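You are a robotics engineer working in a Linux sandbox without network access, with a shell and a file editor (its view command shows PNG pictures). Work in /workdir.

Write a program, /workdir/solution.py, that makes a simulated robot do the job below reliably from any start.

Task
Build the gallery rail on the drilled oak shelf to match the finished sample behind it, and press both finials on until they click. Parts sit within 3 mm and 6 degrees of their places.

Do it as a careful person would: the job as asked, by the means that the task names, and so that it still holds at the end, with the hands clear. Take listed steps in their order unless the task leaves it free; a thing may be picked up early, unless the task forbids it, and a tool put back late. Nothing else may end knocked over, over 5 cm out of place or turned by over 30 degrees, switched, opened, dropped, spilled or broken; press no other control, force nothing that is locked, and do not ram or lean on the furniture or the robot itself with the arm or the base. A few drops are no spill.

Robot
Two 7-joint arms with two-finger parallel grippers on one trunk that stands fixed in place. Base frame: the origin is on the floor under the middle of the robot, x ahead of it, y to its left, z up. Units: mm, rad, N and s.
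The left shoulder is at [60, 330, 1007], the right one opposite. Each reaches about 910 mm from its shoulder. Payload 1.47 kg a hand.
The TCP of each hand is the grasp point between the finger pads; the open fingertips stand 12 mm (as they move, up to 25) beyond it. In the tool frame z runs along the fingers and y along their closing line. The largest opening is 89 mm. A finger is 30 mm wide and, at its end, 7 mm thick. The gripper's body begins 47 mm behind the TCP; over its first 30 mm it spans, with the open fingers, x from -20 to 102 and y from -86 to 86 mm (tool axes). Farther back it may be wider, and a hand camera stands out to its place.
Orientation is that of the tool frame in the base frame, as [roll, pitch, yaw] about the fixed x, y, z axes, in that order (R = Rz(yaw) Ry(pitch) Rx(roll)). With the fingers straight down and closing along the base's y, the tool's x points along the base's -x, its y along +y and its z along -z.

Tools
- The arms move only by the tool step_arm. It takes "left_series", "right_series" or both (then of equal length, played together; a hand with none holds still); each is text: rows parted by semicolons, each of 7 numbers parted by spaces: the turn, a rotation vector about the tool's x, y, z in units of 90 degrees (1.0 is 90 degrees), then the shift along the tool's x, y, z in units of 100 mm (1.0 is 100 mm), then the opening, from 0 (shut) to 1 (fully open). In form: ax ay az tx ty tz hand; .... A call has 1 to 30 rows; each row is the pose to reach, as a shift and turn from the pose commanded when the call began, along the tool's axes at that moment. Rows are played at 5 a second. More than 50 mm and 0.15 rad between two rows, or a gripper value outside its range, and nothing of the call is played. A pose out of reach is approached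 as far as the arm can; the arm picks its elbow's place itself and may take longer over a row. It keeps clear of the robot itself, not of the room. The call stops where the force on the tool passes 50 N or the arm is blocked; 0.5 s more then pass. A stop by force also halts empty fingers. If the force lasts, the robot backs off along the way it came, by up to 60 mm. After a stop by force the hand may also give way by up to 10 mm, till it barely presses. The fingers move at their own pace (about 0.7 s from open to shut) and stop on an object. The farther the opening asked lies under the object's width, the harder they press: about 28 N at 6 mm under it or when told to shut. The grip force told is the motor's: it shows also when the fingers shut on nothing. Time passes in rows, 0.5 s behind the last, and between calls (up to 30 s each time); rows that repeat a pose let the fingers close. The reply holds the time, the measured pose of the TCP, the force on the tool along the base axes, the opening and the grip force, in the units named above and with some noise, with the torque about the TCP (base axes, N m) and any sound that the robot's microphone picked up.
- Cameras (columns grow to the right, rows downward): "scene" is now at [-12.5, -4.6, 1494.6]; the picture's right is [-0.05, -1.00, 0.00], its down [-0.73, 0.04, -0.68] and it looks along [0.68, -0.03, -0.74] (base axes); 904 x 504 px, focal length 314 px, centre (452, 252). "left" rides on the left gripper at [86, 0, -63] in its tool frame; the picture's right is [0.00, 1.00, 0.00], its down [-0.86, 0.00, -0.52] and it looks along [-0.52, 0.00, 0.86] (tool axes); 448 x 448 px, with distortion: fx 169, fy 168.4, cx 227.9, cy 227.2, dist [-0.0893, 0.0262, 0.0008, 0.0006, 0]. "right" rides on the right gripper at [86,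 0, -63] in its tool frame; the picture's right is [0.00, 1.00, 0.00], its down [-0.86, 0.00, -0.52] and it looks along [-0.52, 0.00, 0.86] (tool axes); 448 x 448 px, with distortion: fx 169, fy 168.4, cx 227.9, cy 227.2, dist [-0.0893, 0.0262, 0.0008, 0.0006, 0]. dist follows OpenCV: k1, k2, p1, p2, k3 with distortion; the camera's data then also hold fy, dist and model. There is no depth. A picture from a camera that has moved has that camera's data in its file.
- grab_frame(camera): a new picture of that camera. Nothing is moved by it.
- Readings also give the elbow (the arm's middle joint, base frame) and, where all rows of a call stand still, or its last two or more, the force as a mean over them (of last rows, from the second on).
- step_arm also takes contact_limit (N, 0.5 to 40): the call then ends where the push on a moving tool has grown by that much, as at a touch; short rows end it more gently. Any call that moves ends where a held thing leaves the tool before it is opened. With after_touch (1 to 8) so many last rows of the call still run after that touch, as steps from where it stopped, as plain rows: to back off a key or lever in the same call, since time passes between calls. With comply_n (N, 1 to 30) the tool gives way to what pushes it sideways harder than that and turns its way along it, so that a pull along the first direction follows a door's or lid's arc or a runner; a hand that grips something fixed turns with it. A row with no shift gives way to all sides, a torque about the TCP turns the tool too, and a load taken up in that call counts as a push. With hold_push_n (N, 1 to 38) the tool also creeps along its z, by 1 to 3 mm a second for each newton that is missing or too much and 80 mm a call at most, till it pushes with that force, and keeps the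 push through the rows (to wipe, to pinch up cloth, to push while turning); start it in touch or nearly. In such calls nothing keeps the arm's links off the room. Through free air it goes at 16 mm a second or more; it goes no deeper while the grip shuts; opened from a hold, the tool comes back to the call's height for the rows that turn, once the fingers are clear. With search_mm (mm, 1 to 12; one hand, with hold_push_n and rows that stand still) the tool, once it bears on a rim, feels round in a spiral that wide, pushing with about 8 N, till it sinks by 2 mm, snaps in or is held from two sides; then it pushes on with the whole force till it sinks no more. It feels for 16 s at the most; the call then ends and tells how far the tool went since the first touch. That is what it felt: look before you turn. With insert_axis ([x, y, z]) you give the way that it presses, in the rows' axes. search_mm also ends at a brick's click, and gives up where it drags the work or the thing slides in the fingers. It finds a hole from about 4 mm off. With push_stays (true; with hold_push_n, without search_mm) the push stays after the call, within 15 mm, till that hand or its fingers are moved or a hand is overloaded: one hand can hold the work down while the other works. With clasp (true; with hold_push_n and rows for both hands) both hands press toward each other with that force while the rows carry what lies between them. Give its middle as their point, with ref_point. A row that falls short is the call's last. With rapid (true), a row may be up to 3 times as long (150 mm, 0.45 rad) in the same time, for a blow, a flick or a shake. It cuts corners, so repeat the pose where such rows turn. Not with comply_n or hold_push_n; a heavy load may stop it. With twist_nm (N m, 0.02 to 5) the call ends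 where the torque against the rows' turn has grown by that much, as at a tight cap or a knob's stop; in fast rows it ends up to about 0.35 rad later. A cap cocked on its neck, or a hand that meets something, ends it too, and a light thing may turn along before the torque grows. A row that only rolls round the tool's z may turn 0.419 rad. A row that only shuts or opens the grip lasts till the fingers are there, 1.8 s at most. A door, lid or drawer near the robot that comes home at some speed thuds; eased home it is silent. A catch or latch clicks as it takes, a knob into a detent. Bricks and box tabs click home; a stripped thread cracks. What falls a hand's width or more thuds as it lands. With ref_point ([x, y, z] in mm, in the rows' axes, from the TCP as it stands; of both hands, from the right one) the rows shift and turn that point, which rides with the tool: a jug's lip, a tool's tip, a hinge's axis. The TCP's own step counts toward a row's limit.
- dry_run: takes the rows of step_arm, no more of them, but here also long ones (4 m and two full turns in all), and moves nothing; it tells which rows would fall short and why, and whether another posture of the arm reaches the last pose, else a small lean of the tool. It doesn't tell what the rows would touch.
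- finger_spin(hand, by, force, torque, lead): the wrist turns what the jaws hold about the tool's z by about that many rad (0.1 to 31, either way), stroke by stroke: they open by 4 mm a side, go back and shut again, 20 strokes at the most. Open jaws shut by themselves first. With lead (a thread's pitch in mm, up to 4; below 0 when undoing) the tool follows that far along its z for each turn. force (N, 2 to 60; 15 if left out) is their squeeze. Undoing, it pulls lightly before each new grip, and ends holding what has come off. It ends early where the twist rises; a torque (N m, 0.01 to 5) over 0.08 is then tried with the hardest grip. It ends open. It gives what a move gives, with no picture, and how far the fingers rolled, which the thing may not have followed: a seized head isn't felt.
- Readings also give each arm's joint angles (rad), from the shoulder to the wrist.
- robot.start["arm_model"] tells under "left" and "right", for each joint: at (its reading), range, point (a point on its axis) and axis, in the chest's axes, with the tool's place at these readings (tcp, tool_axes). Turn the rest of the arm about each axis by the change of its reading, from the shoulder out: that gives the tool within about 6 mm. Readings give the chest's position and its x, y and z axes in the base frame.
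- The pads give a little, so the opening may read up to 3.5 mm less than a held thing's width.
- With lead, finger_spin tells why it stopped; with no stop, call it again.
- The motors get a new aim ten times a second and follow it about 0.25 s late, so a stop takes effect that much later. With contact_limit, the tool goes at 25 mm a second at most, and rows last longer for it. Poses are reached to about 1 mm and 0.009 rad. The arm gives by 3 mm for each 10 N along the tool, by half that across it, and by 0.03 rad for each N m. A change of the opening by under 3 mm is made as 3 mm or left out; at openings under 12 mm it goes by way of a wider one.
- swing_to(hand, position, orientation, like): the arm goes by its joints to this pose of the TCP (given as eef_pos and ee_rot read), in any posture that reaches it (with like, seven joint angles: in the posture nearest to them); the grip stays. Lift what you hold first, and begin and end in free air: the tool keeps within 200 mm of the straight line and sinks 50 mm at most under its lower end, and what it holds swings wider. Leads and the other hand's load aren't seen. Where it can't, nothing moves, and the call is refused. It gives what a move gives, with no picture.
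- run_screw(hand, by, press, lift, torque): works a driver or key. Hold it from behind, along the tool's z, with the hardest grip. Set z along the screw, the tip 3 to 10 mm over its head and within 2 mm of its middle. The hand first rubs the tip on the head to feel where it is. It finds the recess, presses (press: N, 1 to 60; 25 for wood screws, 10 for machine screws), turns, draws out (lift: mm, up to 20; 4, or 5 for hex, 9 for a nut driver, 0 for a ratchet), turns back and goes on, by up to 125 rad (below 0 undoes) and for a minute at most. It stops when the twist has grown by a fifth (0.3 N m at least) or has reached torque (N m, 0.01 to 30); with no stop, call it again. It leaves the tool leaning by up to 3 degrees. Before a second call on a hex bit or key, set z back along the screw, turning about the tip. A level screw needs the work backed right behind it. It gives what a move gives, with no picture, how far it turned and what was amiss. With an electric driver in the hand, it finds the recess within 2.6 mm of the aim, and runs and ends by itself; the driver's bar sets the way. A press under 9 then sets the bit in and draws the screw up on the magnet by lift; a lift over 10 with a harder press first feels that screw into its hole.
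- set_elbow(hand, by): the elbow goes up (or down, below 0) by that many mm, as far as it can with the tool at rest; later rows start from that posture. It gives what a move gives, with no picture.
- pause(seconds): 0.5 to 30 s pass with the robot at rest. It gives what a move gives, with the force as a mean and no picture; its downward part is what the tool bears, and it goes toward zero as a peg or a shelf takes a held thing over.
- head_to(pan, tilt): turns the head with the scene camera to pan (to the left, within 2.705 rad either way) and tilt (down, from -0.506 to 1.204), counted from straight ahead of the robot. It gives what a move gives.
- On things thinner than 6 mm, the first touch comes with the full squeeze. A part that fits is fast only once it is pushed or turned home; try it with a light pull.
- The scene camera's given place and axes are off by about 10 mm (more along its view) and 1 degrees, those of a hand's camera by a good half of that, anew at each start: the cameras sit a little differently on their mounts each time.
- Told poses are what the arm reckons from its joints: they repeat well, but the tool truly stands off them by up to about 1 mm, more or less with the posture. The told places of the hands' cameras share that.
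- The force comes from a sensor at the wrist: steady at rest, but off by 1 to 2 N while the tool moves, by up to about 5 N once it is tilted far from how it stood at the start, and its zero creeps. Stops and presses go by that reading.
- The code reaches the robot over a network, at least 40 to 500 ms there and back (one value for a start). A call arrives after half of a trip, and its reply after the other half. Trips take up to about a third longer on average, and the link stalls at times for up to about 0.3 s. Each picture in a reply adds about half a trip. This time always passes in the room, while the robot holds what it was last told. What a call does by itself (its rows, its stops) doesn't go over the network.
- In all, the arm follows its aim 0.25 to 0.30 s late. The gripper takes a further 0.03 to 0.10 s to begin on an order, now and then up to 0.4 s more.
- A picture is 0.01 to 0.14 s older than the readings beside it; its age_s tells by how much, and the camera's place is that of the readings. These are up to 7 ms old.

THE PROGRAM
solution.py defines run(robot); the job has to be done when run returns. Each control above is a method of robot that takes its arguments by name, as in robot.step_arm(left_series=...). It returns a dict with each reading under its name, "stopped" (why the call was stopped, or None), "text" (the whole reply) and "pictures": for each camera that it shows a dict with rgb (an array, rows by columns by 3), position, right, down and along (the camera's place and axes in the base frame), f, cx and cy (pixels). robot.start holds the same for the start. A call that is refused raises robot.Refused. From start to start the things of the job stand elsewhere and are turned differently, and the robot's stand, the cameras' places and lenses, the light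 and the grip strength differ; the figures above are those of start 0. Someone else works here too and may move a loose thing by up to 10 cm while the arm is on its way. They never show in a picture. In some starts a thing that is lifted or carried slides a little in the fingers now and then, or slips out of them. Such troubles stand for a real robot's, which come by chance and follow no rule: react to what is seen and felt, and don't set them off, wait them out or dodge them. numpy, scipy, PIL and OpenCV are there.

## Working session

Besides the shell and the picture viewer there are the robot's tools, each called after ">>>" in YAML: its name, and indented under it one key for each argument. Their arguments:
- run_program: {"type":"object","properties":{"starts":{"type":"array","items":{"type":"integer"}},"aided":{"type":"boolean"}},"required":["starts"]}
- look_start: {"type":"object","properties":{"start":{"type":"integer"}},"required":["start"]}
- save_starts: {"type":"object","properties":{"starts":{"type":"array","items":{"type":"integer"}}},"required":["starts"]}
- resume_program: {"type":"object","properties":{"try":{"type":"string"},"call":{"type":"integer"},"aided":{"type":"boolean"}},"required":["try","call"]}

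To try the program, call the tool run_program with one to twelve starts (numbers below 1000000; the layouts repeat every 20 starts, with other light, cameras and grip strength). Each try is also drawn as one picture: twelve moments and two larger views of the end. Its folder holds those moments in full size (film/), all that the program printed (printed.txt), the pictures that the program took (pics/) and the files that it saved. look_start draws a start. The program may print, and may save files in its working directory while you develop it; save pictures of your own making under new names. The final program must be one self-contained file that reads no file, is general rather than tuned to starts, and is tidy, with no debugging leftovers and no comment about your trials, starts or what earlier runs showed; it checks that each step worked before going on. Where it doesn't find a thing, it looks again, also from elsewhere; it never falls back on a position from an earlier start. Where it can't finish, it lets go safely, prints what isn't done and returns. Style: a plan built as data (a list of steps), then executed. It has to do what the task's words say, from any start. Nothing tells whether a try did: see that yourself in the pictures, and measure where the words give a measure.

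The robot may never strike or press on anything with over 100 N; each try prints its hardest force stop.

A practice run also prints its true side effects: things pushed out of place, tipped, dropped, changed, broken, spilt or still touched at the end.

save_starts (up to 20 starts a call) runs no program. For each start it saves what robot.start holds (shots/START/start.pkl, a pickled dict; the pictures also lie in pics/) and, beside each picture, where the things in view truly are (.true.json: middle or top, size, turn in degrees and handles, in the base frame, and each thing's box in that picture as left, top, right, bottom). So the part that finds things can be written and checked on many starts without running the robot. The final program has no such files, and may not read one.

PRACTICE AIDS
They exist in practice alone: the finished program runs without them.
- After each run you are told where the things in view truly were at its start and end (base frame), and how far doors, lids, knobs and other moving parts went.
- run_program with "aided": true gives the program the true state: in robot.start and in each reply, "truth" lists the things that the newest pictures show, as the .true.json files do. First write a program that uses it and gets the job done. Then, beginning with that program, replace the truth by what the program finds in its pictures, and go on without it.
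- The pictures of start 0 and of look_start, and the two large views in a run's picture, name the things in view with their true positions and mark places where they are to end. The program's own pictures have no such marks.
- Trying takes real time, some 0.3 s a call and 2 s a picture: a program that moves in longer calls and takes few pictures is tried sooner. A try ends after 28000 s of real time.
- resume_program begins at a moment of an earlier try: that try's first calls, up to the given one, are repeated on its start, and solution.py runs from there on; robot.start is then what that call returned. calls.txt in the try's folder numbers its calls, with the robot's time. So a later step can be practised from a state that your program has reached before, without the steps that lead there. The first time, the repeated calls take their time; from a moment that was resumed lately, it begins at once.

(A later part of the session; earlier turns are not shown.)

View /workdir/dev/v.png

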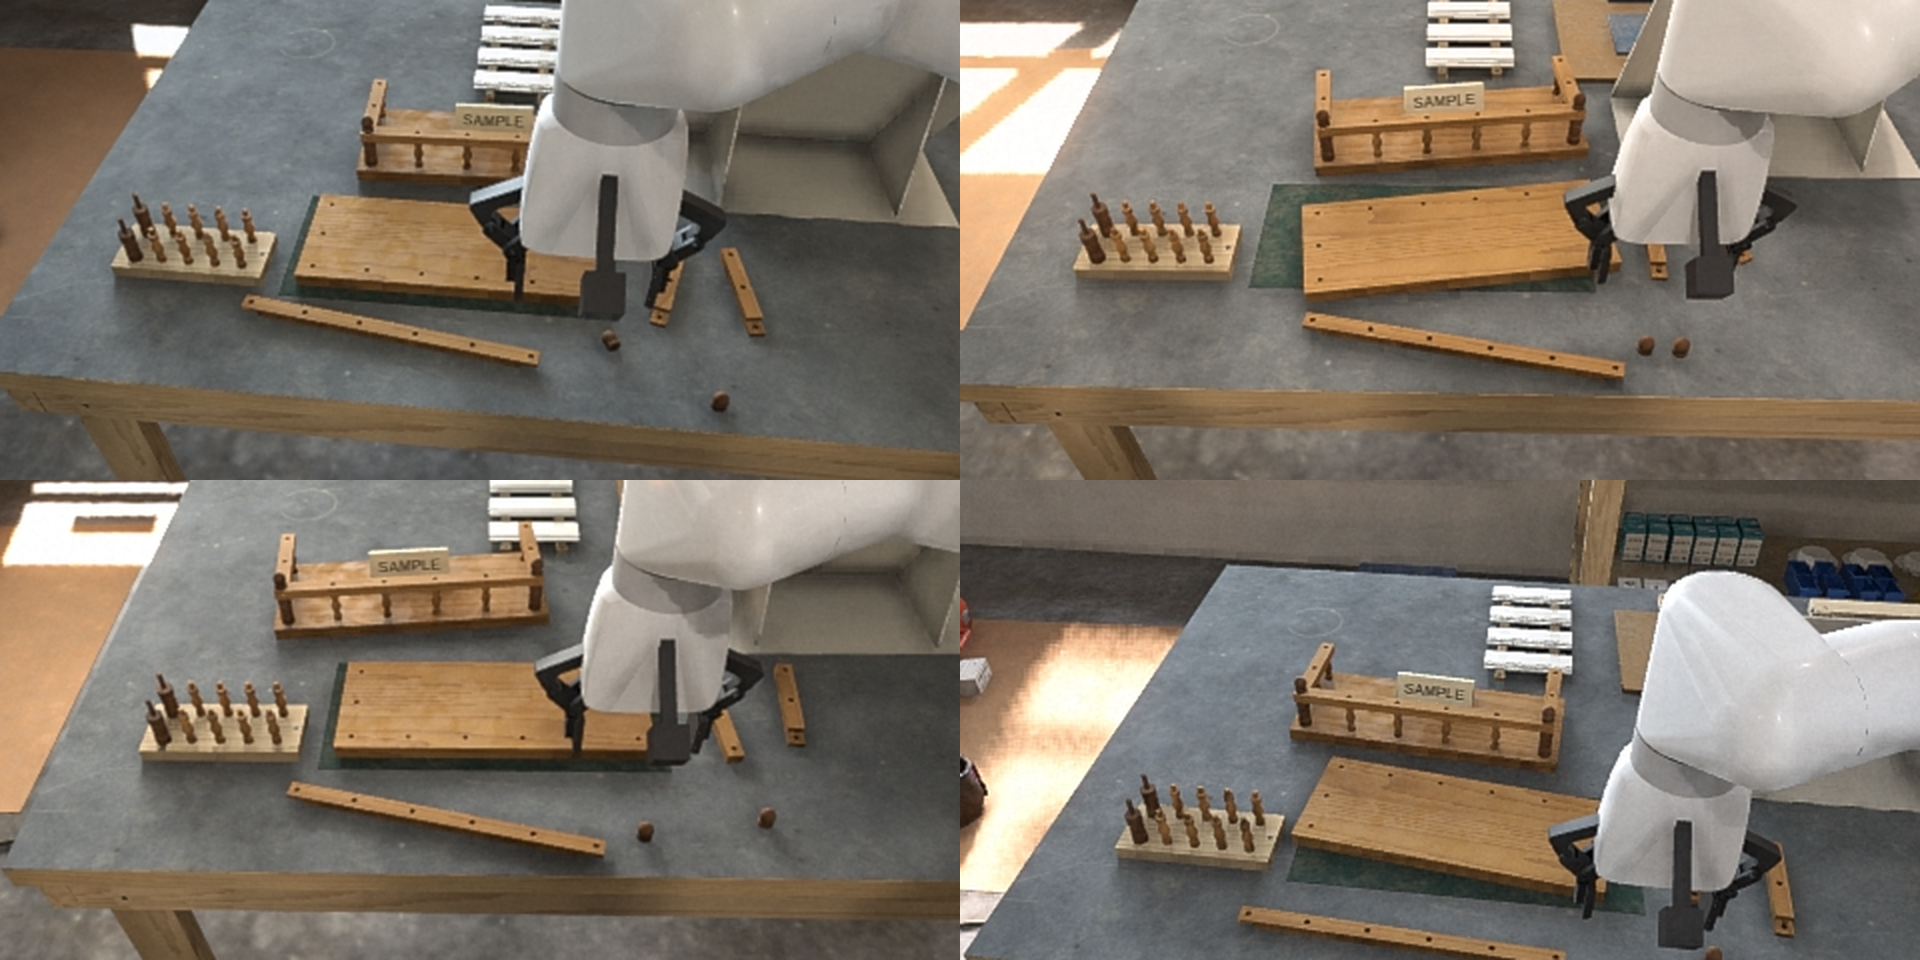

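```bash
cd /workdir; cat > dev/lib0.py <<'EOF'
import numpy as np, pickle, time
from scipy.spatial.transform import Rotation as Rot

def Rdown(yaw=0.0, lean=0.0, side=0.0):
    """tool pointing down; yaw about base z (0: camera on the robot's side); lean>0 tips the fingers forward"""
    R0 = np.diag([-1.0, 1.0, -1.0])
    return Rot.from_euler('z', yaw).as_matrix() @ Rot.from_euler('x', side).as_matrix() @ Rot.from_euler('y', -lean).as_matrix() @ R0

class Bot:
    def __init__(s, robot):
        s.r = robot; s.last = robot.start
        s.open = {h: robot.start[h+'_opening']/88.7 for h in ('left','right')}
        s.n = 0
    def pose(s, h):
        return np.array(s.last[h+'_eef_pos']), Rot.from_euler('xyz', s.last[h+'_ee_rot']).as_matrix()
    def rows(s, h, way, op=None, step=40, astep=0.12):
        p0, R0 = s.pose(h)
        if op is not None: s.open[h] = op
        out = []; p, R = p0, R0
        for q, Q in way:
            q = np.array(q, float)
            if Q is None: Q = R
            rv = Rot.from_matrix(R.T @ Q).as_rotvec()
            n = max(1, int(np.ceil(max(np.linalg.norm(q-p)/step, np.linalg.norm(rv)/astep))))
            for i in range(1, n+1):
                Ri = R @ Rot.from_rotvec(rv*i/n).as_matrix()
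                pi = p + (q-p)*i/n
                out.append(list(Rot.from_matrix(R0.T@Ri).as_rotvec()/(np.pi/2)) + list(R0.T@(pi-p0)/100) + [min(1,s.open[h])])
            p, R = q, Q
        return out
    def txt(s, rows): return '; '.join(' '.join('%.5f' % v for v in r) for r in rows)
    def go(s, h, p, R=None, op=None, step=40, hold=0, **kw):
        while True:
            rows = s.rows(h, [(p, R)], op, step)
            more = len(rows) > 30
            rows = rows[:30]
            rows = (rows + [rows[-1]]*hold)[:30]
            s.last = s.r.step_arm(**{h+'_series': s.txt(rows)}, **kw)
            if not more or s.last['stopped']: break
        return s.last
    def snap(s, cam, name):
        d = s.r.grab_frame(camera=cam)
        pickle.dump(d, open('%s.pkl' % name, 'wb'))
        return d
EOF
cat dev/lib0.py > solution.py; cat >> solution.py <<'EOF'

def run(robot):
    b = Bot(robot)
    t=time.time()
    r = b.go('right', [600,-330,960], Rdown())
    print(r['text']); print(r.keys(), r['pictures'].keys(), time.time()-t)
    b.snap('right','a0')
    r = b.go('left', [680,330,960], Rdown())
    b.snap('left','a1')
    b.snap('scene','a2')
    for i,(p,R) in enumerate([([700,-350,830],Rdown()), ([600,-280,800],Rdown()), ([600,-280,790],Rdown(0,0.5)), ([600,-170,800],Rdown(0,0)), ([680,-350,790],Rdown(0,0.5)),([680,-350,860],Rdown(0,0.0)),([760,-100,880],Rdown(0,0.0)),([850,-130,840],Rdown(0,0.7)),]):
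        r=b.go('right',p,R); print(p, r['right_eef_pos'], r['right_ee_rot'], r['stopped'])
        b.snap('right','r%d'%i)
    b.go('right',[600,-330,960], Rdown())
    for i,(p,R) in enumerate([([690,340,870],Rdown()), ([630,380,830],Rdown(0,0.6)), ([630,380,900],Rdown(0,0.0)),([700,120,830],Rdown(0,0)), ([850,150,840],Rdown(0,0.7)),([930,150,900],Rdown(0,0.5))]):
        r=b.go('left',p,R); print(p, r['left_eef_pos'], r['left_ee_rot'], r['stopped'])
        b.snap('left','l%d'%i)
EOF
```

```text
(no output)
```

>>> run_program:
  starts: [0]
  aided: true

```text
start 0: the program ran to its end; ended at 42 s after 34 calls; force stops 0; side effects: none; picture: runs/003_start0/film.png
truly, at the start (base frame, mm): drilled oak shelf middle [745.0, -10.0, 751.0], turned -90.0 degrees; turned spindle middle [676.0, 371.0, 781.0], turned -90.0 degrees; turned spindle middle [676.0, 335.0, 781.0], turned -90.0 degrees; turned spindle middle [676.0, 299.0, 781.0], turned -90.0 degrees; turned spindle middle [676.0, 263.0, 781.0], turned -90.0 degrees; turned spindle middle [724.0, 371.0, 781.0], turned -90.0 degrees; turned spindle middle [724.0, 335.0, 781.0], turned -90.0 degrees; turned spindle middle [724.0, 299.0, 781.0], turned -90.0 degrees; turned spindle middle [724.0, 263.0, 781.0], turned -90.0 degrees; dark corner post middle [676.0, 407.0, 788.0], turned -90.0 degrees; short top rail middle [755.0, -305.0, 747.0], turned -81.0 degrees; dark corner post middle [724.0, 407.0, 788.0], turned -90.0 degrees; short top rail middle [716.0, -395.0, 747.0], turned -108.0 degrees; long top rail middle [561.0, -3.0, 747.0], turned -90.0 degrees; dark finial middle [597.0, -241.0, 752.0], turned -67.0 degrees; dark finial middle [640.0, -312.0, 752.0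], turned -112.0 degrees
truly, at the end (base frame, mm): drilled oak shelf middle [745.0, -10.0, 751.0], turned -90.0 degrees; short top rail middle [755.0, -305.0, 747.0], turned -81.0 degrees; dark corner post middle [724.0, 407.0, 788.0], turned -90.0 degrees; short top rail middle [716.0, -395.0, 747.0], turned -108.0 degrees; long top rail middle [561.0, -3.0, 747.0], turned -90.0 degrees; dark finial middle [597.0, -241.0, 752.0], turned -67.0 degrees; dark finial middle [640.0, -312.0, 752.0], turned -112.0 degrees; finished sample shelf middle [986.0, 31.0, 792.0], turned -91.0 degrees; beadboard slat middle [1154.0, -75.0, 755.0], turned 180.0 degrees; beadboard slat middle [1231.0, -75.0, 755.0], turned 180.0 degrees; leaflet middle [966.0, -510.0, 873.0], turned 90.0 degrees
time: 3.2
left_eef_pos: [335.1, 621.1, 1085.9]
left_ee_rot: [-3.142, 0.0, -3.141]
left_ft_force: [-0.2, 0.3, 0.0]
left_wrist_torque: [-0.04, -0.02, -0.01]
left_opening: 88.7
left_grasp_force: 0.0
left_joint angles: [-0.965, -0.265, 0.131, 1.974, 0.035, 1.431, 2.297]
left_elbow: [50.0, 304.2, 1303.1]
right_eef_pos: [599.9, -329.0, 959.5]
right_ee_rot: [3.141, 0.0, 3.14]
right_ft_force: [0.0, -0.4, 0.2]
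right_wrist_torque: [0.05, 0.0, 0.0]
right_opening: 88.7
right_grasp_force: 0.1
right_joint angles: [-0.379, 0.26, 0.428, 1.763, -0.117, 1.143, -3.058]
right_elbow: [180.9, -354.9, 1277.9]
right joints allow a turn about the tool's z of: [6.283, 0.0]
chest position: [0.1, 0.0, 1006.9]
chest axes: [[1.0, 0.0, 0.0], [0.0, 1.0, 0.0], [0.0, 0.0, 1.0]]
head pan, tilt: [-0.051, 0.827]
dict_keys(['stopped', 'text', 'time', 'left_eef_pos', 'left_ee_rot', 'left_ft_force', 'left_wrist_torque', 'left_opening', 'left_grasp_force', 'left_joint angles', 'left_elbow', 'right_eef_pos', 'right_ee_rot', 'right_ft_force', 'right_wrist_torque', 'right_opening', 'right_grasp_force', 'right_joint angles', 'right_elbow', "right joints allow a turn about the tool's z of", 'chest position', 'chest axes', 'head pan, tilt', 'truth', 'pictures']) dict_keys([]) 1.674558162689209
[700, -350, 830] [699.8, -351.2, 831.3] [3.141, 0.0, 3.14] None
[600, -280, 800] [600.6, -279.7, 799.0] [3.141, 0.0, 3.14] None
[600, -280, 790] [599.5, -280.2, 790.5] [-3.137, 0.497, -3.131] None
[600, -170, 800] [600.6, -169.8, 800.1] [-3.14, -0.002, 3.141] None
[680, -350, 790] [679.4, -348.7, 789.7] [3.135, 0.503, 3.136] None
[680, -350, 860] [679.7, -352.0, 859.4] [-3.141, 0.005, -3.141] None
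[760, -100, 880] [746.9, -136.1, 877.4] [-3.136, 0.0, -3.14] None
[850, -130, 840] [849.6, -129.9, 839.5] [3.133, 0.693, 3.131] None
[690, 340, 870] [690.9, 338.1, 870.1] [-3.142, 0.0, -3.141] None
[630, 380, 830] [630.0, 378.7, 829.2] [3.14, 0.602, 3.141] None
[630, 380, 900] [630.0, 381.3, 900.4] [3.138, 0.0, 3.138] None
[700, 120, 830] [699.6, 121.5, 830.7] [-3.134, -0.002, -3.138] None
[850, 150, 840] [851.0, 148.8, 840.4] [3.14, 0.7, 3.14] None
[930, 150, 900] [879.0, 149.0, 862.4] [3.138, 0.63, 3.135] None
```

```bash
cd /workdir; ls runs/003_start0 runs/003_start0/*/ | head -100; cat runs/003_start0/calls.txt | head -12 | cut -c1-300
```

```text
runs/003_start0:
a0.pkl
a1.pkl
a2.pkl
calls.txt
film
film.png
l0.pkl
l1.pkl
l2.pkl
l3.pkl
l4.pkl
l5.pkl
pics
printed.txt
r0.pkl
r1.pkl
r2.pkl
r3.pkl
r4.pkl
r5.pkl
r6.pkl
r7.pkl
solution.py

runs/003_start0/film/:
00_0s.png
01_7s.png
02_7s.png
03_7s.png
04_14s.png
05_21s.png
06_21s.png
07_28s.png
08_34s.png
09_40s.png
10_40s.png
11_42s.png

runs/003_start0/pics/:
000_left.json
000_left.png
000_right.json
000_right.png
000_scene.json
000_scene.png
002_right.json
002_right.png
005_left.json
005_left.png
006_scene.json
006_scene.png
008_right.json
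008_right.png
010_right.json
010_right.png
013_right.json
013_right.png
015_right.json
015_right.png
017_right.json
017_right.png
020_right.json
020_right.png
022_right.json
022_right.png
024_right.json
024_right.png
028_left.json
028_left.png
030_left.json
030_left.png
033_left.json
033_left.png
035_left.json
035_left.png
038_left.json
038_left.png
040_left.json
040_left.png
1 3.2 s step_arm
2 3.3 s grab_frame
3 7.1 s step_arm
4 7.2 s grab_frame
5 7.3 s grab_frame
6 9.8 s step_arm
7 9.8 s grab_frame
8 12.1 s step_arm
9 12.1 s grab_frame
10 13.8 s step_arm
11 13.9 s grab_frame
12 15.5 s step_arm
```

View /workdir/runs/003_start0/film.png

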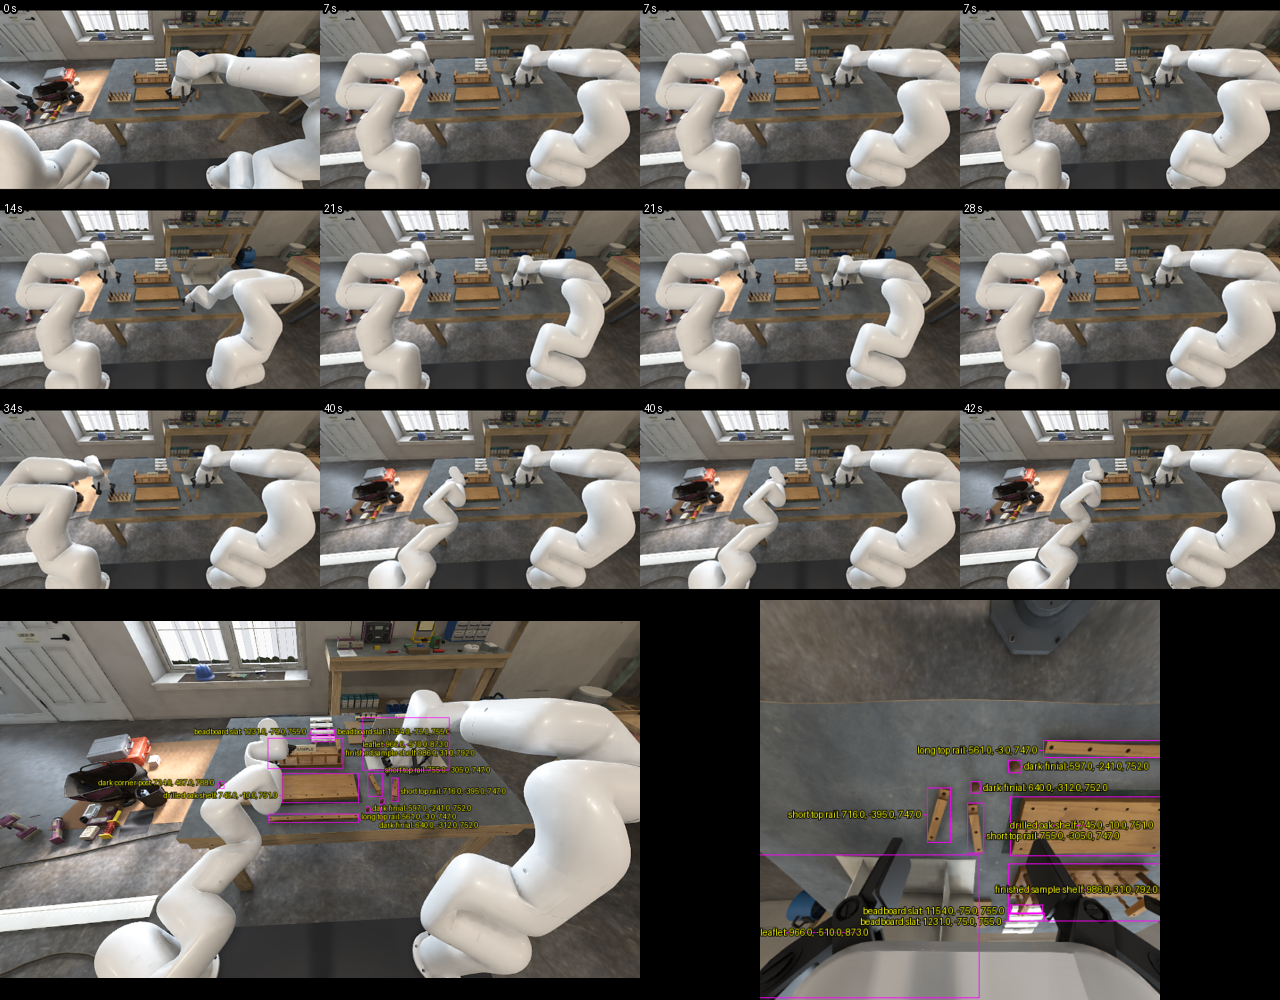

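```bash
cd /workdir; cat > dev/view.py <<'EOF'
import sys, pickle, numpy as np
from PIL import Image, ImageDraw
def load(f):
    if f.endswith('.png'): return Image.open(f).convert('RGB')
    d=pickle.load(open(f,'rb'))
    p=d['pictures'] if 'pictures' in d else {'x':d}
    return Image.fromarray(list(p.values())[0]['rgb'])
def sheet(files, scale=2, cols=2, crop=None, rot=True, out='dev/v.png'):
    ims=[]
    for f in files:
        im=load(f)
        if crop: im=im.crop(crop)
        if rot: im=im.rotate(180)
        im=im.resize((int(im.width*scale),int(im.height*scale)),Image.BICUBIC)
        ImageDraw.Draw(im).text((4,4),f.split('/')[-1],fill=(255,255,0))
        ims.append(im)
    w=max(i.width for i in ims); h=max(i.height for i in ims)
    W=Image.new('RGB',(w*min(cols,len(ims)),h*((len(ims)+cols-1)//cols)))
    for i,im in enumerate(ims): W.paste(im,((i%cols)*w,(i//cols)*h))
    W.save(out)
if __name__=='__main__':
    import argparse
    a=argparse.ArgumentParser(); a.add_argument('f',nargs='+'); a.add_argument('-s',type=float,default=2); a.add_argument('-c',type=int,default=2); a.add_argument('--crop'); a.add_argument('--norot',action='store_true'); a.add_argument('-o',default='dev/v.png')
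    a=a.parse_args()
    sheet(a.f,a.s,a.c,tuple(map(int,a.crop.split(','))) if a.crop else None,not a.norot,a.o)
EOF
R=runs/003_start0; python3 dev/view.py $R/r0.pkl $R/r1.pkl $R/r3.pkl $R/r4.pkl --crop 44,60,404,360 -s 2.5; python3 dev/view.py $R/l0.pkl $R/l1.pkl $R/l3.pkl $R/l4.pkl --crop 44,60,404,360 -s 2.5 -o dev/v2.png; python3 -c "
import pickle
d=pickle.load(open('$R/l0.pkl','rb')); print(d.keys()); print(d['text']); print(d['truth'])"
```

```text
dict_keys(['stopped', 'text', 'taken', 'truth', 'pictures'])
taken
[{'name': 'drilled oak shelf', 'centre': [745.0, -10.0, 751.0], 'size': [400.0, 160.0, 19.0], 'yaw': -90.0, 'tilt': 0, 'foot_top_z': [742.0, 761.0]}, {'name': 'turned spindle', 'centre': [676.0, 371.0, 781.0], 'size': [15.0, 15.0, 66.0], 'yaw': -90.0, 'tilt': 0, 'foot_top_z': [748.0, 814.0]}, {'name': 'turned spindle', 'centre': [676.0, 335.0, 781.0], 'size': [15.0, 15.0, 66.0], 'yaw': -90.0, 'tilt': 0, 'foot_top_z': [748.0, 814.0]}, {'name': 'turned spindle', 'centre': [676.0, 299.0, 781.0], 'size': [15.0, 15.0, 66.0], 'yaw': -90.0, 'tilt': 0, 'foot_top_z': [748.0, 814.0]}, {'name': 'turned spindle', 'centre': [676.0, 263.0, 781.0], 'size': [15.0, 15.0, 66.0], 'yaw': -90.0, 'tilt': 0, 'foot_top_z': [748.0, 814.0]}, {'name': 'turned spindle', 'centre': [724.0, 371.0, 781.0], 'size': [15.0, 15.0, 66.0], 'yaw': -90.0, 'tilt': 0, 'foot_top_z': [748.0, 814.0]}, {'name': 'turned spindle', 'centre': [724.0, 335.0, 781.0], 'size': [15.0, 15.0, 66.0], 'yaw': -90.0, 'tilt': 0, 'foot_top_z': [748.0, 814.0]}, {'name': 'turned spindle', 'centre': [724.0, 299.0, 781.0], 'size': [15.0, 15.0, 66.0], 'yaw': -90.0, 'tilt': 0, 'foot_top_z': [748.0, 814.0]}, {'name': 'turned spindle', 'centre': [724.0, 263.0, 781.0], 'size': [15.0, 15.0, 66.0], 'yaw': -90.0, 'tilt': 0, 'foot_top_z':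 [748.0, 814.0]}, {'name': 'dark corner post', 'centre': [676.0, 407.0, 788.0], 'size': [20.0, 20.0, 80.0], 'yaw': -90.0, 'tilt': 0, 'foot_top_z': [748.0, 828.0]}, {'name': 'short top rail', 'centre': [755.0, -305.0, 747.0], 'size': [20.0, 144.0, 14.0], 'yaw': -81.0, 'tilt': 0, 'foot_top_z': [740.0, 754.0]}, {'name': 'dark corner post', 'centre': [724.0, 407.0, 788.0], 'size': [20.0, 20.0, 80.0], 'yaw': -90.0, 'tilt': 0, 'foot_top_z': [748.0, 828.0]}, {'name': 'short top rail', 'centre': [716.0, -395.0, 747.0], 'size': [20.0, 144.0, 14.0], 'yaw': -108.0, 'tilt': 0, 'foot_top_z': [740.0, 754.0]}, {'name': 'long top rail', 'centre': [561.0, -3.0, 747.0], 'size': [380.0, 20.0, 14.0], 'yaw': -90.0, 'tilt': 0, 'foot_top_z': [740.0, 754.0]}, {'name': 'dark finial', 'centre': [597.0, -241.0, 752.0], 'size': [19.0, 19.0, 24.0], 'yaw': -67.0, 'tilt': 0, 'foot_top_z': [740.0, 764.0]}, {'name': 'dark finial', 'centre': [640.0, -312.0, 752.0], 'size': [19.0, 19.0, 24.0], 'yaw': -112.0, 'tilt': 0, 'foot_top_z': [740.0, 764.0]}]
```

View /workdir/dev/v.png

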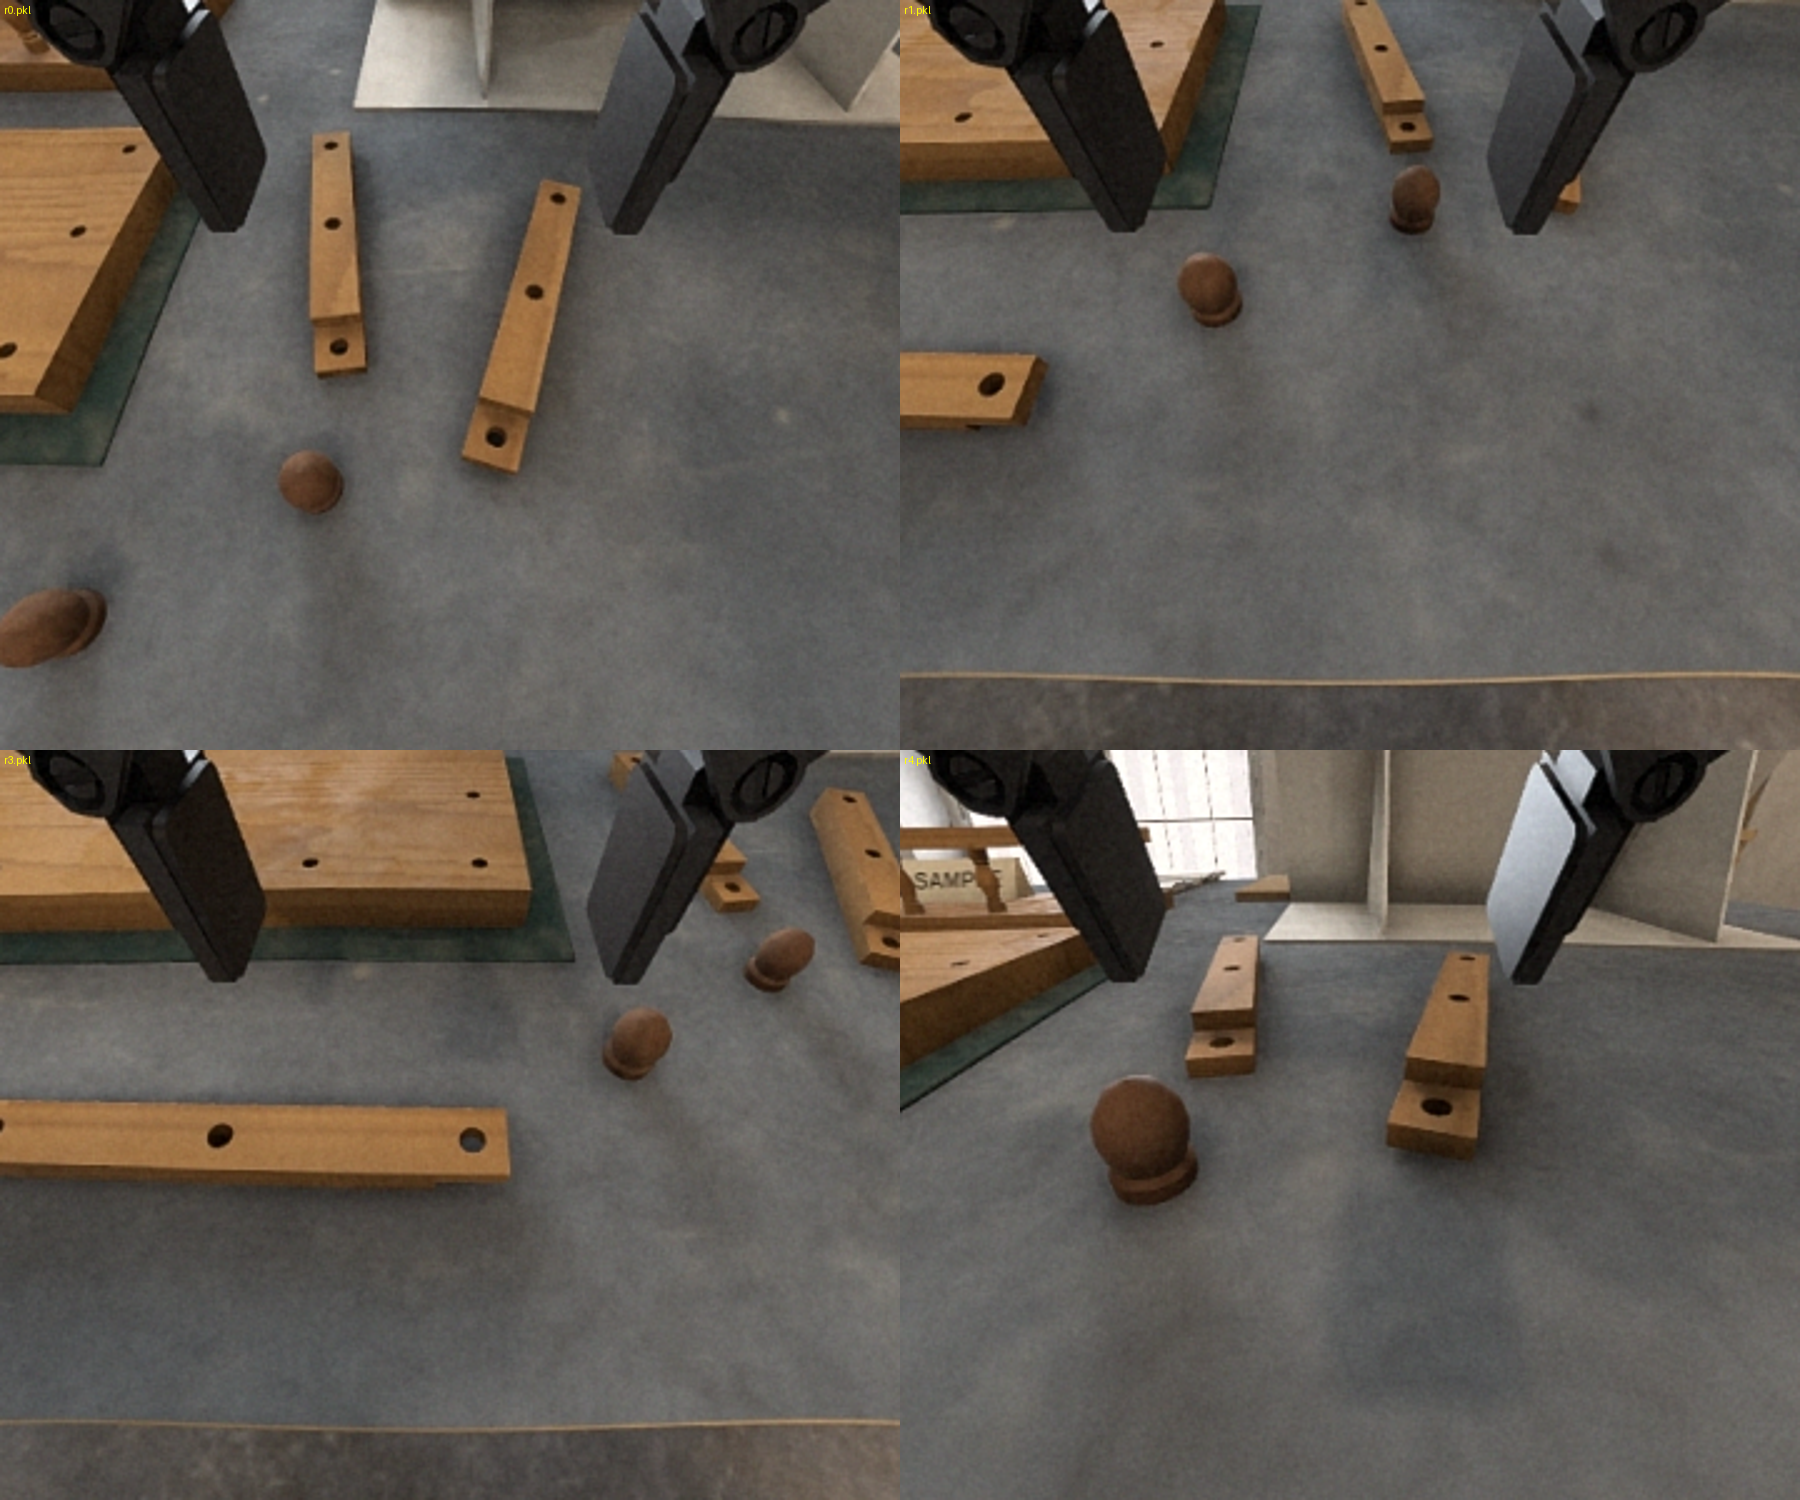

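View /workdir/dev/v2.png

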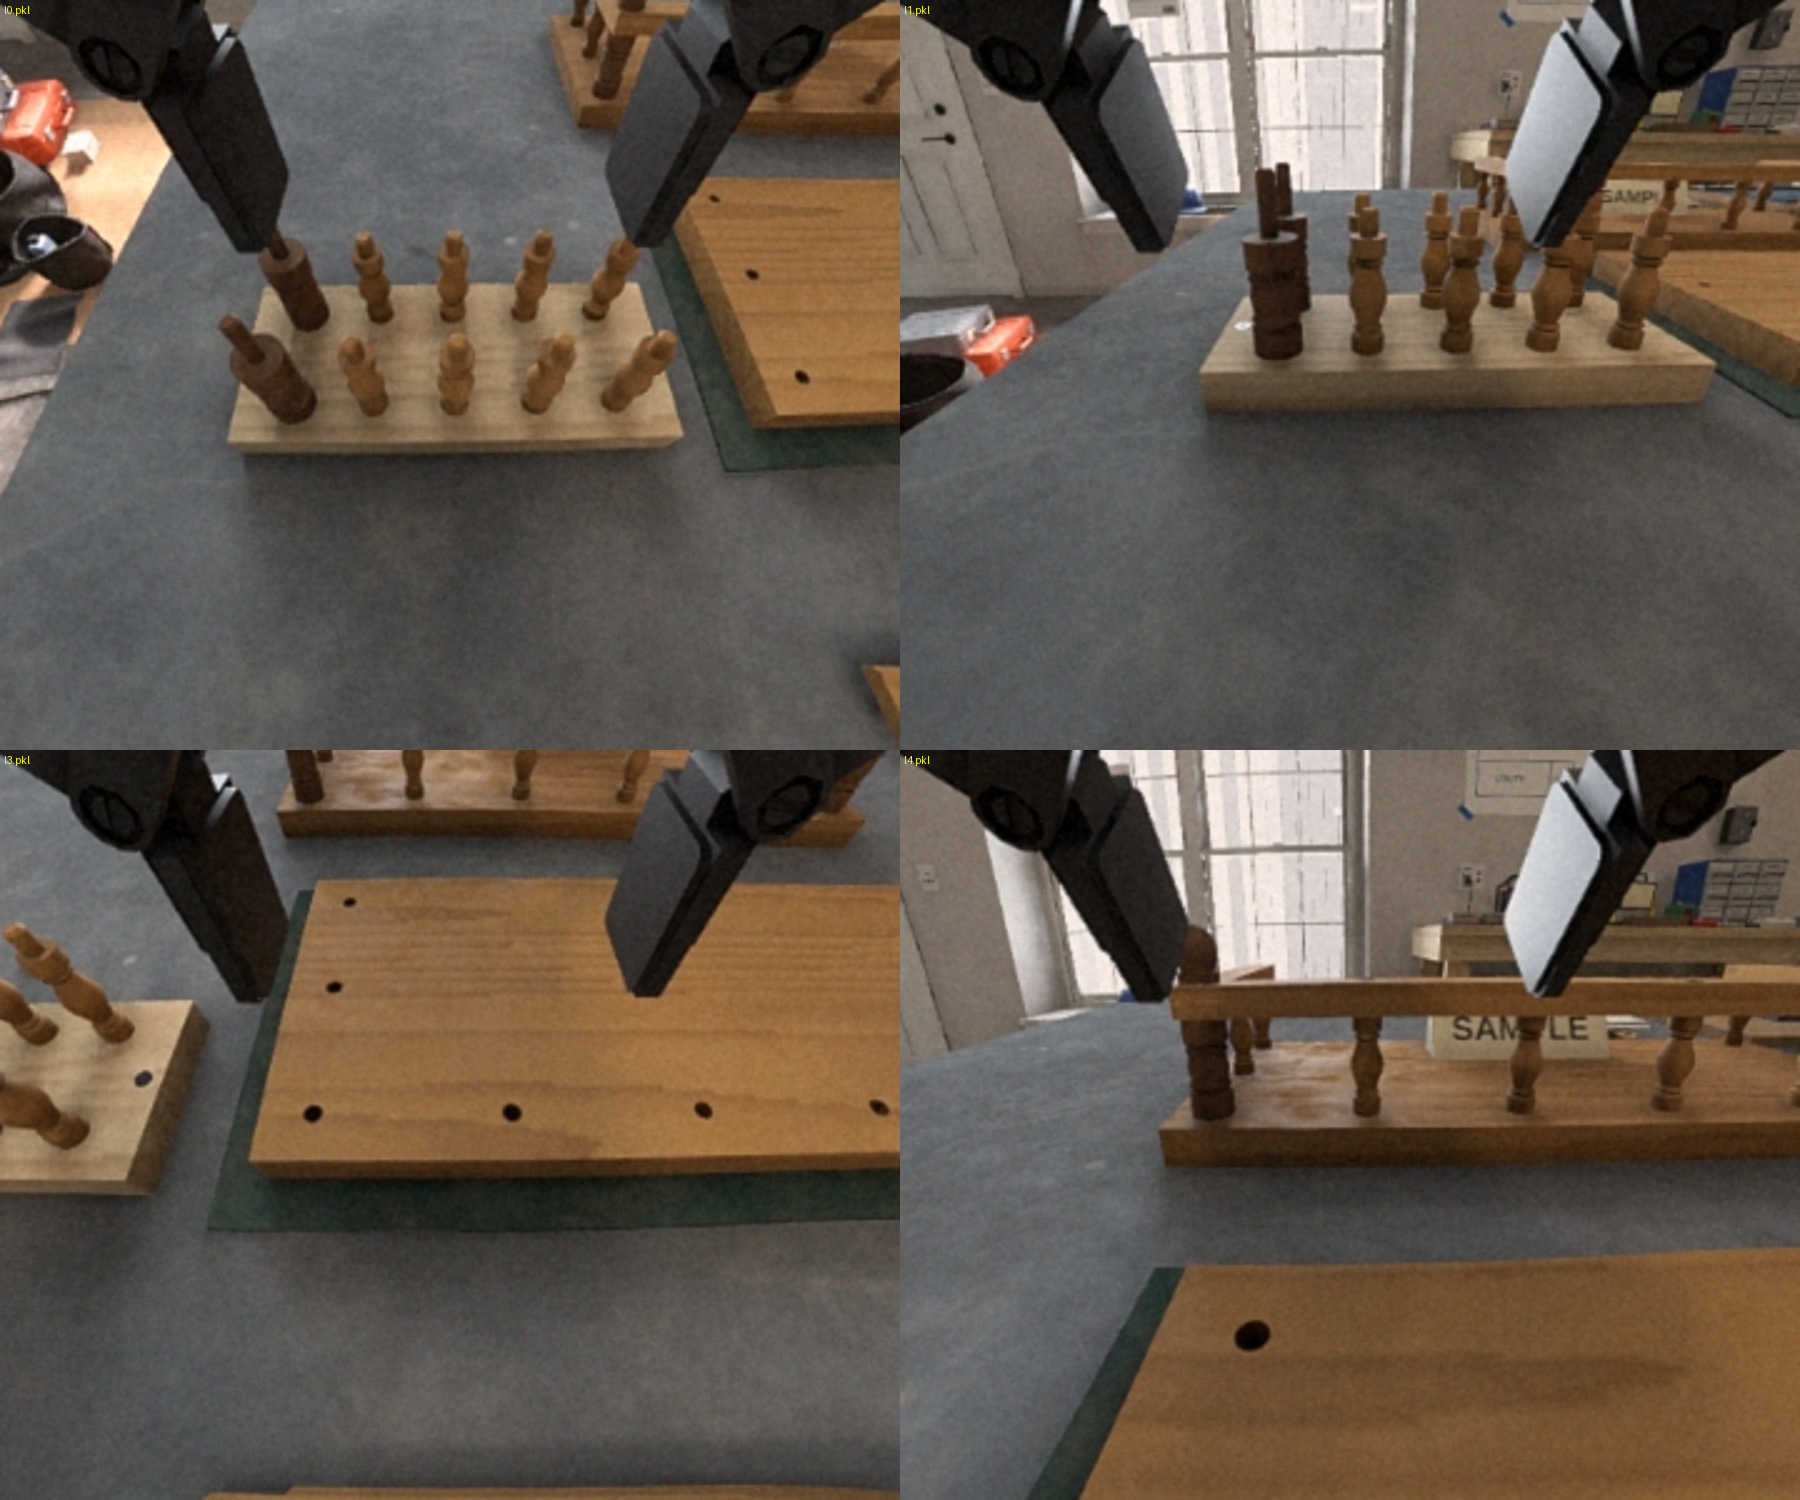

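```bash
cd /workdir
cat > dev/lib0.py <<'EOF'
import numpy as np, pickle, time
from scipy.spatial.transform import Rotation as Rot
SH={'left':np.array([60,330,1007.]),'right':np.array([60,-330,1007.])}
def tool(yaw=0.0, lean=0.0, roll=0.0):
    """degrees. camera on the far side; lean>0 tips the fingers away"""
    return Rot.from_euler('ZXY', [yaw, roll, -lean], degrees=True).as_matrix() @ np.diag([1.0,-1,-1])
def radial(h,p): return np.degrees(np.arctan2(p[1]-SH[h][1],p[0]-SH[h][0]))
class Bot:
    def __init__(s, robot):
        s.r = robot; s.last = robot.start
        s.open = {h: robot.start[h+'_opening'] for h in ('left','right')}
    def pose(s, h):
        return np.array(s.last[h+'_eef_pos']), Rot.from_euler('xyz', s.last[h+'_ee_rot']).as_matrix()
    def rows(s, h, way, op=None, step=40, astep=0.12):
        p0, R0 = s.pose(h)
        if op is not None: s.open[h] = op
        out = []; p, R = p0, R0
        for q, Q in way:
            q = np.array(q, float)
            if Q is None: Q = R
            rv = Rot.from_matrix(R.T @ Q).as_rotvec()
            n = max(1, int(np.ceil(max(np.linalg.norm(q-p)/step, np.linalg.norm(rv)/astep))))
            for i in range(1, n+1):
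                Ri = R @ Rot.from_rotvec(rv*i/n).as_matrix()
                pi = p + (q-p)*i/n
                out.append(list(Rot.from_matrix(R0.T@Ri).as_rotvec()/(np.pi/2)) + list(R0.T@(pi-p0)/100) + [min(1,s.open[h]/88.7)])
            p, R = q, Q
        return out
    def txt(s, rows): return '; '.join(' '.join('%.5f' % v for v in r) for r in rows)
    def go(s, h, p, R=None, op=None, step=40, hold=0, **kw):
        while True:
            rows = s.rows(h, [(p, R)], op, step)
            more = len(rows) > 30
            rows = rows[:30]
            rows = (rows + [rows[-1]]*hold)[:30]
            s.last = s.r.step_arm(**{h+'_series': s.txt(rows)}, **kw)
            if not more or s.last['stopped']: break
        return s.last
    def err(s,h,p,R):
        q,Q=s.pose(h); return (q-p).round(2), np.degrees(Rot.from_matrix(Q@R.T).as_rotvec()).round(2)
    def snap(s, cam, name):
        d = s.r.grab_frame(camera=cam)
        d['state']={k:v for k,v in s.last.items() if k not in('pictures','truth')}
        pickle.dump(d, open('%s.pkl' % name, 'wb'))
        return d
    def flip(s):
        for h,y in (('left',300),('right',-300)):
            p,R=s.pose(h)
            s.go(h,[500,y*1.2,1000],tool(90,0))
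            s.go(h,[560,y,960],tool(0,20))
EOF
cat dev/lib0.py > solution.py; cat >> solution.py <<'EOF'

def run(robot):
    b = Bot(robot)
    t=time.time()
    b.flip()
    print(b.last['text'], time.time()-t)
    for h,sg in (('left',1),('right',-1)):
        c=np.array([745,-10+sg*120,761.])
        V=[([-60,0,150],0,30),([-60,0,90],-sg*20,30),([-100,0,70],0,0),([-60,-sg*30,70],-sg*60,20),([-70,sg*0,70],sg*50,20),([-20,0,60],-sg*10,50),([-70,-sg*40,50],-sg*20,35),([30,sg*50,50],-sg*10,35),([-100,-sg*40,80],-sg*90,10),([-100,sg*40,80],sg*90,10)]
        for i,(d,yaw,lean) in enumerate(V):
            t=time.time()
            p=c+d; R=tool(yaw,lean)
            if h=='left': p[2]=max(p[2],850)
            r=b.go(h,p,R); e1=b.err(h,p,R); t1=time.time()-t
            b.last=robot.pause(seconds=0.5); e2=b.err(h,p,R)
            r=b.go(h,p,R); e3=b.err(h,p,R)
            t=time.time()
            b.snap(h,'%s%d'%(h[0],i))
            print(h,i,*e1,'|',*e2,'|',*e3,r['stopped'],r[h+'_joint angles'],round(t1,1),round(time.time()-t,1))
        b.go(h,[560,sg*300,960],tool(0,20))
    rows=b.rows('right',[([900,0,800],tool(20,10))])
    print(robot.dry_run(right_series=b.txt(rows[-1:])))
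    b.go('right',[560,-60,900],tool(90,30),op=20)
    b.go('left',[560,140,860],tool(-90,70),op=20)
    b.snap('left','g0');b.snap('right','g1');b.snap('scene','g2')
EOF
```

```text
(no output)
```

>>> run_program:
  starts: [0]

```text
start 0: the program ran to its end; ended at 115 s after 92 calls; force stops 0; side effects: none; picture: runs/004_start0/film.png
truly, at the start (base frame, mm): drilled oak shelf middle [745.0, -10.0, 751.0], turned -90.0 degrees; turned spindle middle [676.0, 371.0, 781.0], turned -90.0 degrees; turned spindle middle [676.0, 335.0, 781.0], turned -90.0 degrees; turned spindle middle [676.0, 299.0, 781.0], turned -90.0 degrees; turned spindle middle [676.0, 263.0, 781.0], turned -90.0 degrees; turned spindle middle [724.0, 371.0, 781.0], turned -90.0 degrees; turned spindle middle [724.0, 335.0, 781.0], turned -90.0 degrees; turned spindle middle [724.0, 299.0, 781.0], turned -90.0 degrees; turned spindle middle [724.0, 263.0, 781.0], turned -90.0 degrees; dark corner post middle [676.0, 407.0, 788.0], turned -90.0 degrees; short top rail middle [755.0, -305.0, 747.0], turned -81.0 degrees; dark corner post middle [724.0, 407.0, 788.0], turned -90.0 degrees; short top rail middle [716.0, -395.0, 747.0], turned -108.0 degrees; long top rail middle [561.0, -3.0, 747.0], turned -90.0 degrees; dark finial middle [597.0, -241.0, 752.0], turned -67.0 degrees; dark finial middle [640.0, -312.0, 752.0], turned -112.0 degrees
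truly, at the end (base frame, mm): drilled oak shelf middle [745.0, -10.0, 751.0], turned -90.0 degrees; turned spindle middle [676.0, 299.0, 781.0], turned -90.0 degrees; turned spindle middle [676.0, 263.0, 781.0], turned -90.0 degrees; turned spindle middle [724.0, 299.0, 781.0], turned -90.0 degrees; turned spindle middle [724.0, 263.0, 781.0], turned -90.0 degrees; short top rail middle [755.0, -305.0, 747.0], turned -81.0 degrees; short top rail middle [716.0, -395.0, 747.0], turned -108.0 degrees; long top rail middle [561.0, -3.0, 747.0], turned -90.0 degrees; dark finial middle [597.0, -241.0, 752.0], turned -67.0 degrees; dark finial middle [640.0, -312.0, 752.0], turned -112.0 degrees
 0.531, -1.646, -1.192, 2.419] 0.9 0.7
left 9 [ 54.6 -17.   -1. ] [ 10.77 -12.83 -88.81] | [ 54.5 -17.3  -1. ] [ 10.76 -12.83 -88.87] | [ 53.3 -16.9  -1.4] [ 10.85 -12.82 -88.41] None [0.684, 1.426, -1.623, 0.78, -1.574, -1.276, 3.053] 1.3 0.7
right 0 [-0.7  0.1 -1.1] [-0.18  0.09 -0.22] | [ 0.  -0.7 -1. ] [-0.18  0.09 -0.22] | [-0.3  0.6  0.1] [-0.18  0.09  0.3 ] None [0.665, 0.424, -0.36, 1.88, -0.101, 0.374, 0.45] 1.2 0.7
right 1 [ 0.2  0.1 -0.3] [ 0.14 -0.16  0.04] | [ 0.4 -0.1 -0.1] [ 0.23 -0.12 -0.13] | [ 0.5 -0.5 -0.2] [-0.32 -0.08 -0.08] None [0.305, 0.503, 0.007, 1.937, 0.061, 0.178, -0.096] 0.8 0.8
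right 2 [-0.7  0.5  1.2] [0.21 0.29 0.11] | [-1.3  0.5  0.4] [0.09 0.4  0.23] | [0.2 0.3 0.5] [ 0.09 -0.11  0.23] None [0.415, 0.642, -0.108, 1.541, 0.08, 0.962, 0.279] 1.1 0.6
right 3 [ 0.8  0.2 -0.2] [ 0.11 -0.03 -0.17] | [ 0.4 -0.8 -0.4] [ 0.08 -0.07 -0.42] | [ 0.2  0.3 -0.6] [ 0.08 -0.08  0.09] None [0.099, 0.663, 0.244, 1.625, 0.161, 0.621, -0.895] 1.5 0.5
right 4 [ 0.1 -0.2  1.1] [ 0.06 -0.06  0.13] | [-0.1 -0.4  0.7] [ 0.02 -0.02  0.22] | [-0.2 -0.5 -0.3] [ 0.02 -0.01 -0.3 ] None [0.866, 0.77, -0.597, 1.541, 0.089, 0.831, 1.251] 2.3 0.5
right 5 [-0.4  0.9 -0.6] [-0.15  0.07  0.04] | [-0.3  1.1 -0.2] [-0.07  0.08  0.01] | [ 0.8 -0.1  0. ] [-0.07  0.08  0.01] None [0.691, 0.787, -0.525, 1.925, -0.361, -0.394, 0.695] 1.5 0.5
right 6 [ 0.  -0.5  1.1] [-0.21 -0.33  0.01] | [-0.2 -0.7  0.3] [-0.16 -0.31 -0.02] | [-0.1  0.4  0.3] [-0.17  0.24  0.06] None [0.253, 0.609, 0.051, 1.936, -0.623, -0.01, 0.56] 0.8 0.5
right 7 [ 0.5 -1.4 -1.3] [ 0.24  0.15 -0.13] | [-0.2  0.  -1. ] [ 0.26  0.04 -0.13] | [-0.1  0.   0. ] [ 0.26  0.04 -0.13] None [0.049, 0.796, 0.147, 1.616, -0.52, 0.141, 0.44] 0.9 0.5
right 8 [-0.5 -0.4 -0.7] [-0.32  0.09  0.31] | [-0.3 -0.4 -0.3] [-0.37  0.09  0.14] | [-0.4 -0.5 -0.3] [ 0.2  -0.03  0.18] None [-0.281, 0.827, 0.841, 1.525, -0.504, 0.983, -0.944] 1.8 0.5
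right 9 [ 0.8 19.8  0.1] [  0.07  -0.06 -44.47] | [ 0.5 20.3  0.2] [ -0.06  -0.07 -44.46] | [ 0.6 18.6 -0.4] [  0.07  -0.06 -44.47] None [-0.37, 1.487, 1.714, 1.232, -1.525, 1.906, -3.063] 2.9 0.5
{'stopped': None, 'text': 'right hand would fall short: row 1 (row 1: joint 7 at its end (1 is at the shoulder); short by 299.0 mm and 2.705 rad; no clear posture reaches the last pose from here)', 'right hand would fall short': 'row 1 (row 1: joint 7 at its end (1 is at the shoulder); short by 299.0 mm and 2.705 rad; no clear posture reaches the last pose from here)', 'pictures': {}}
```

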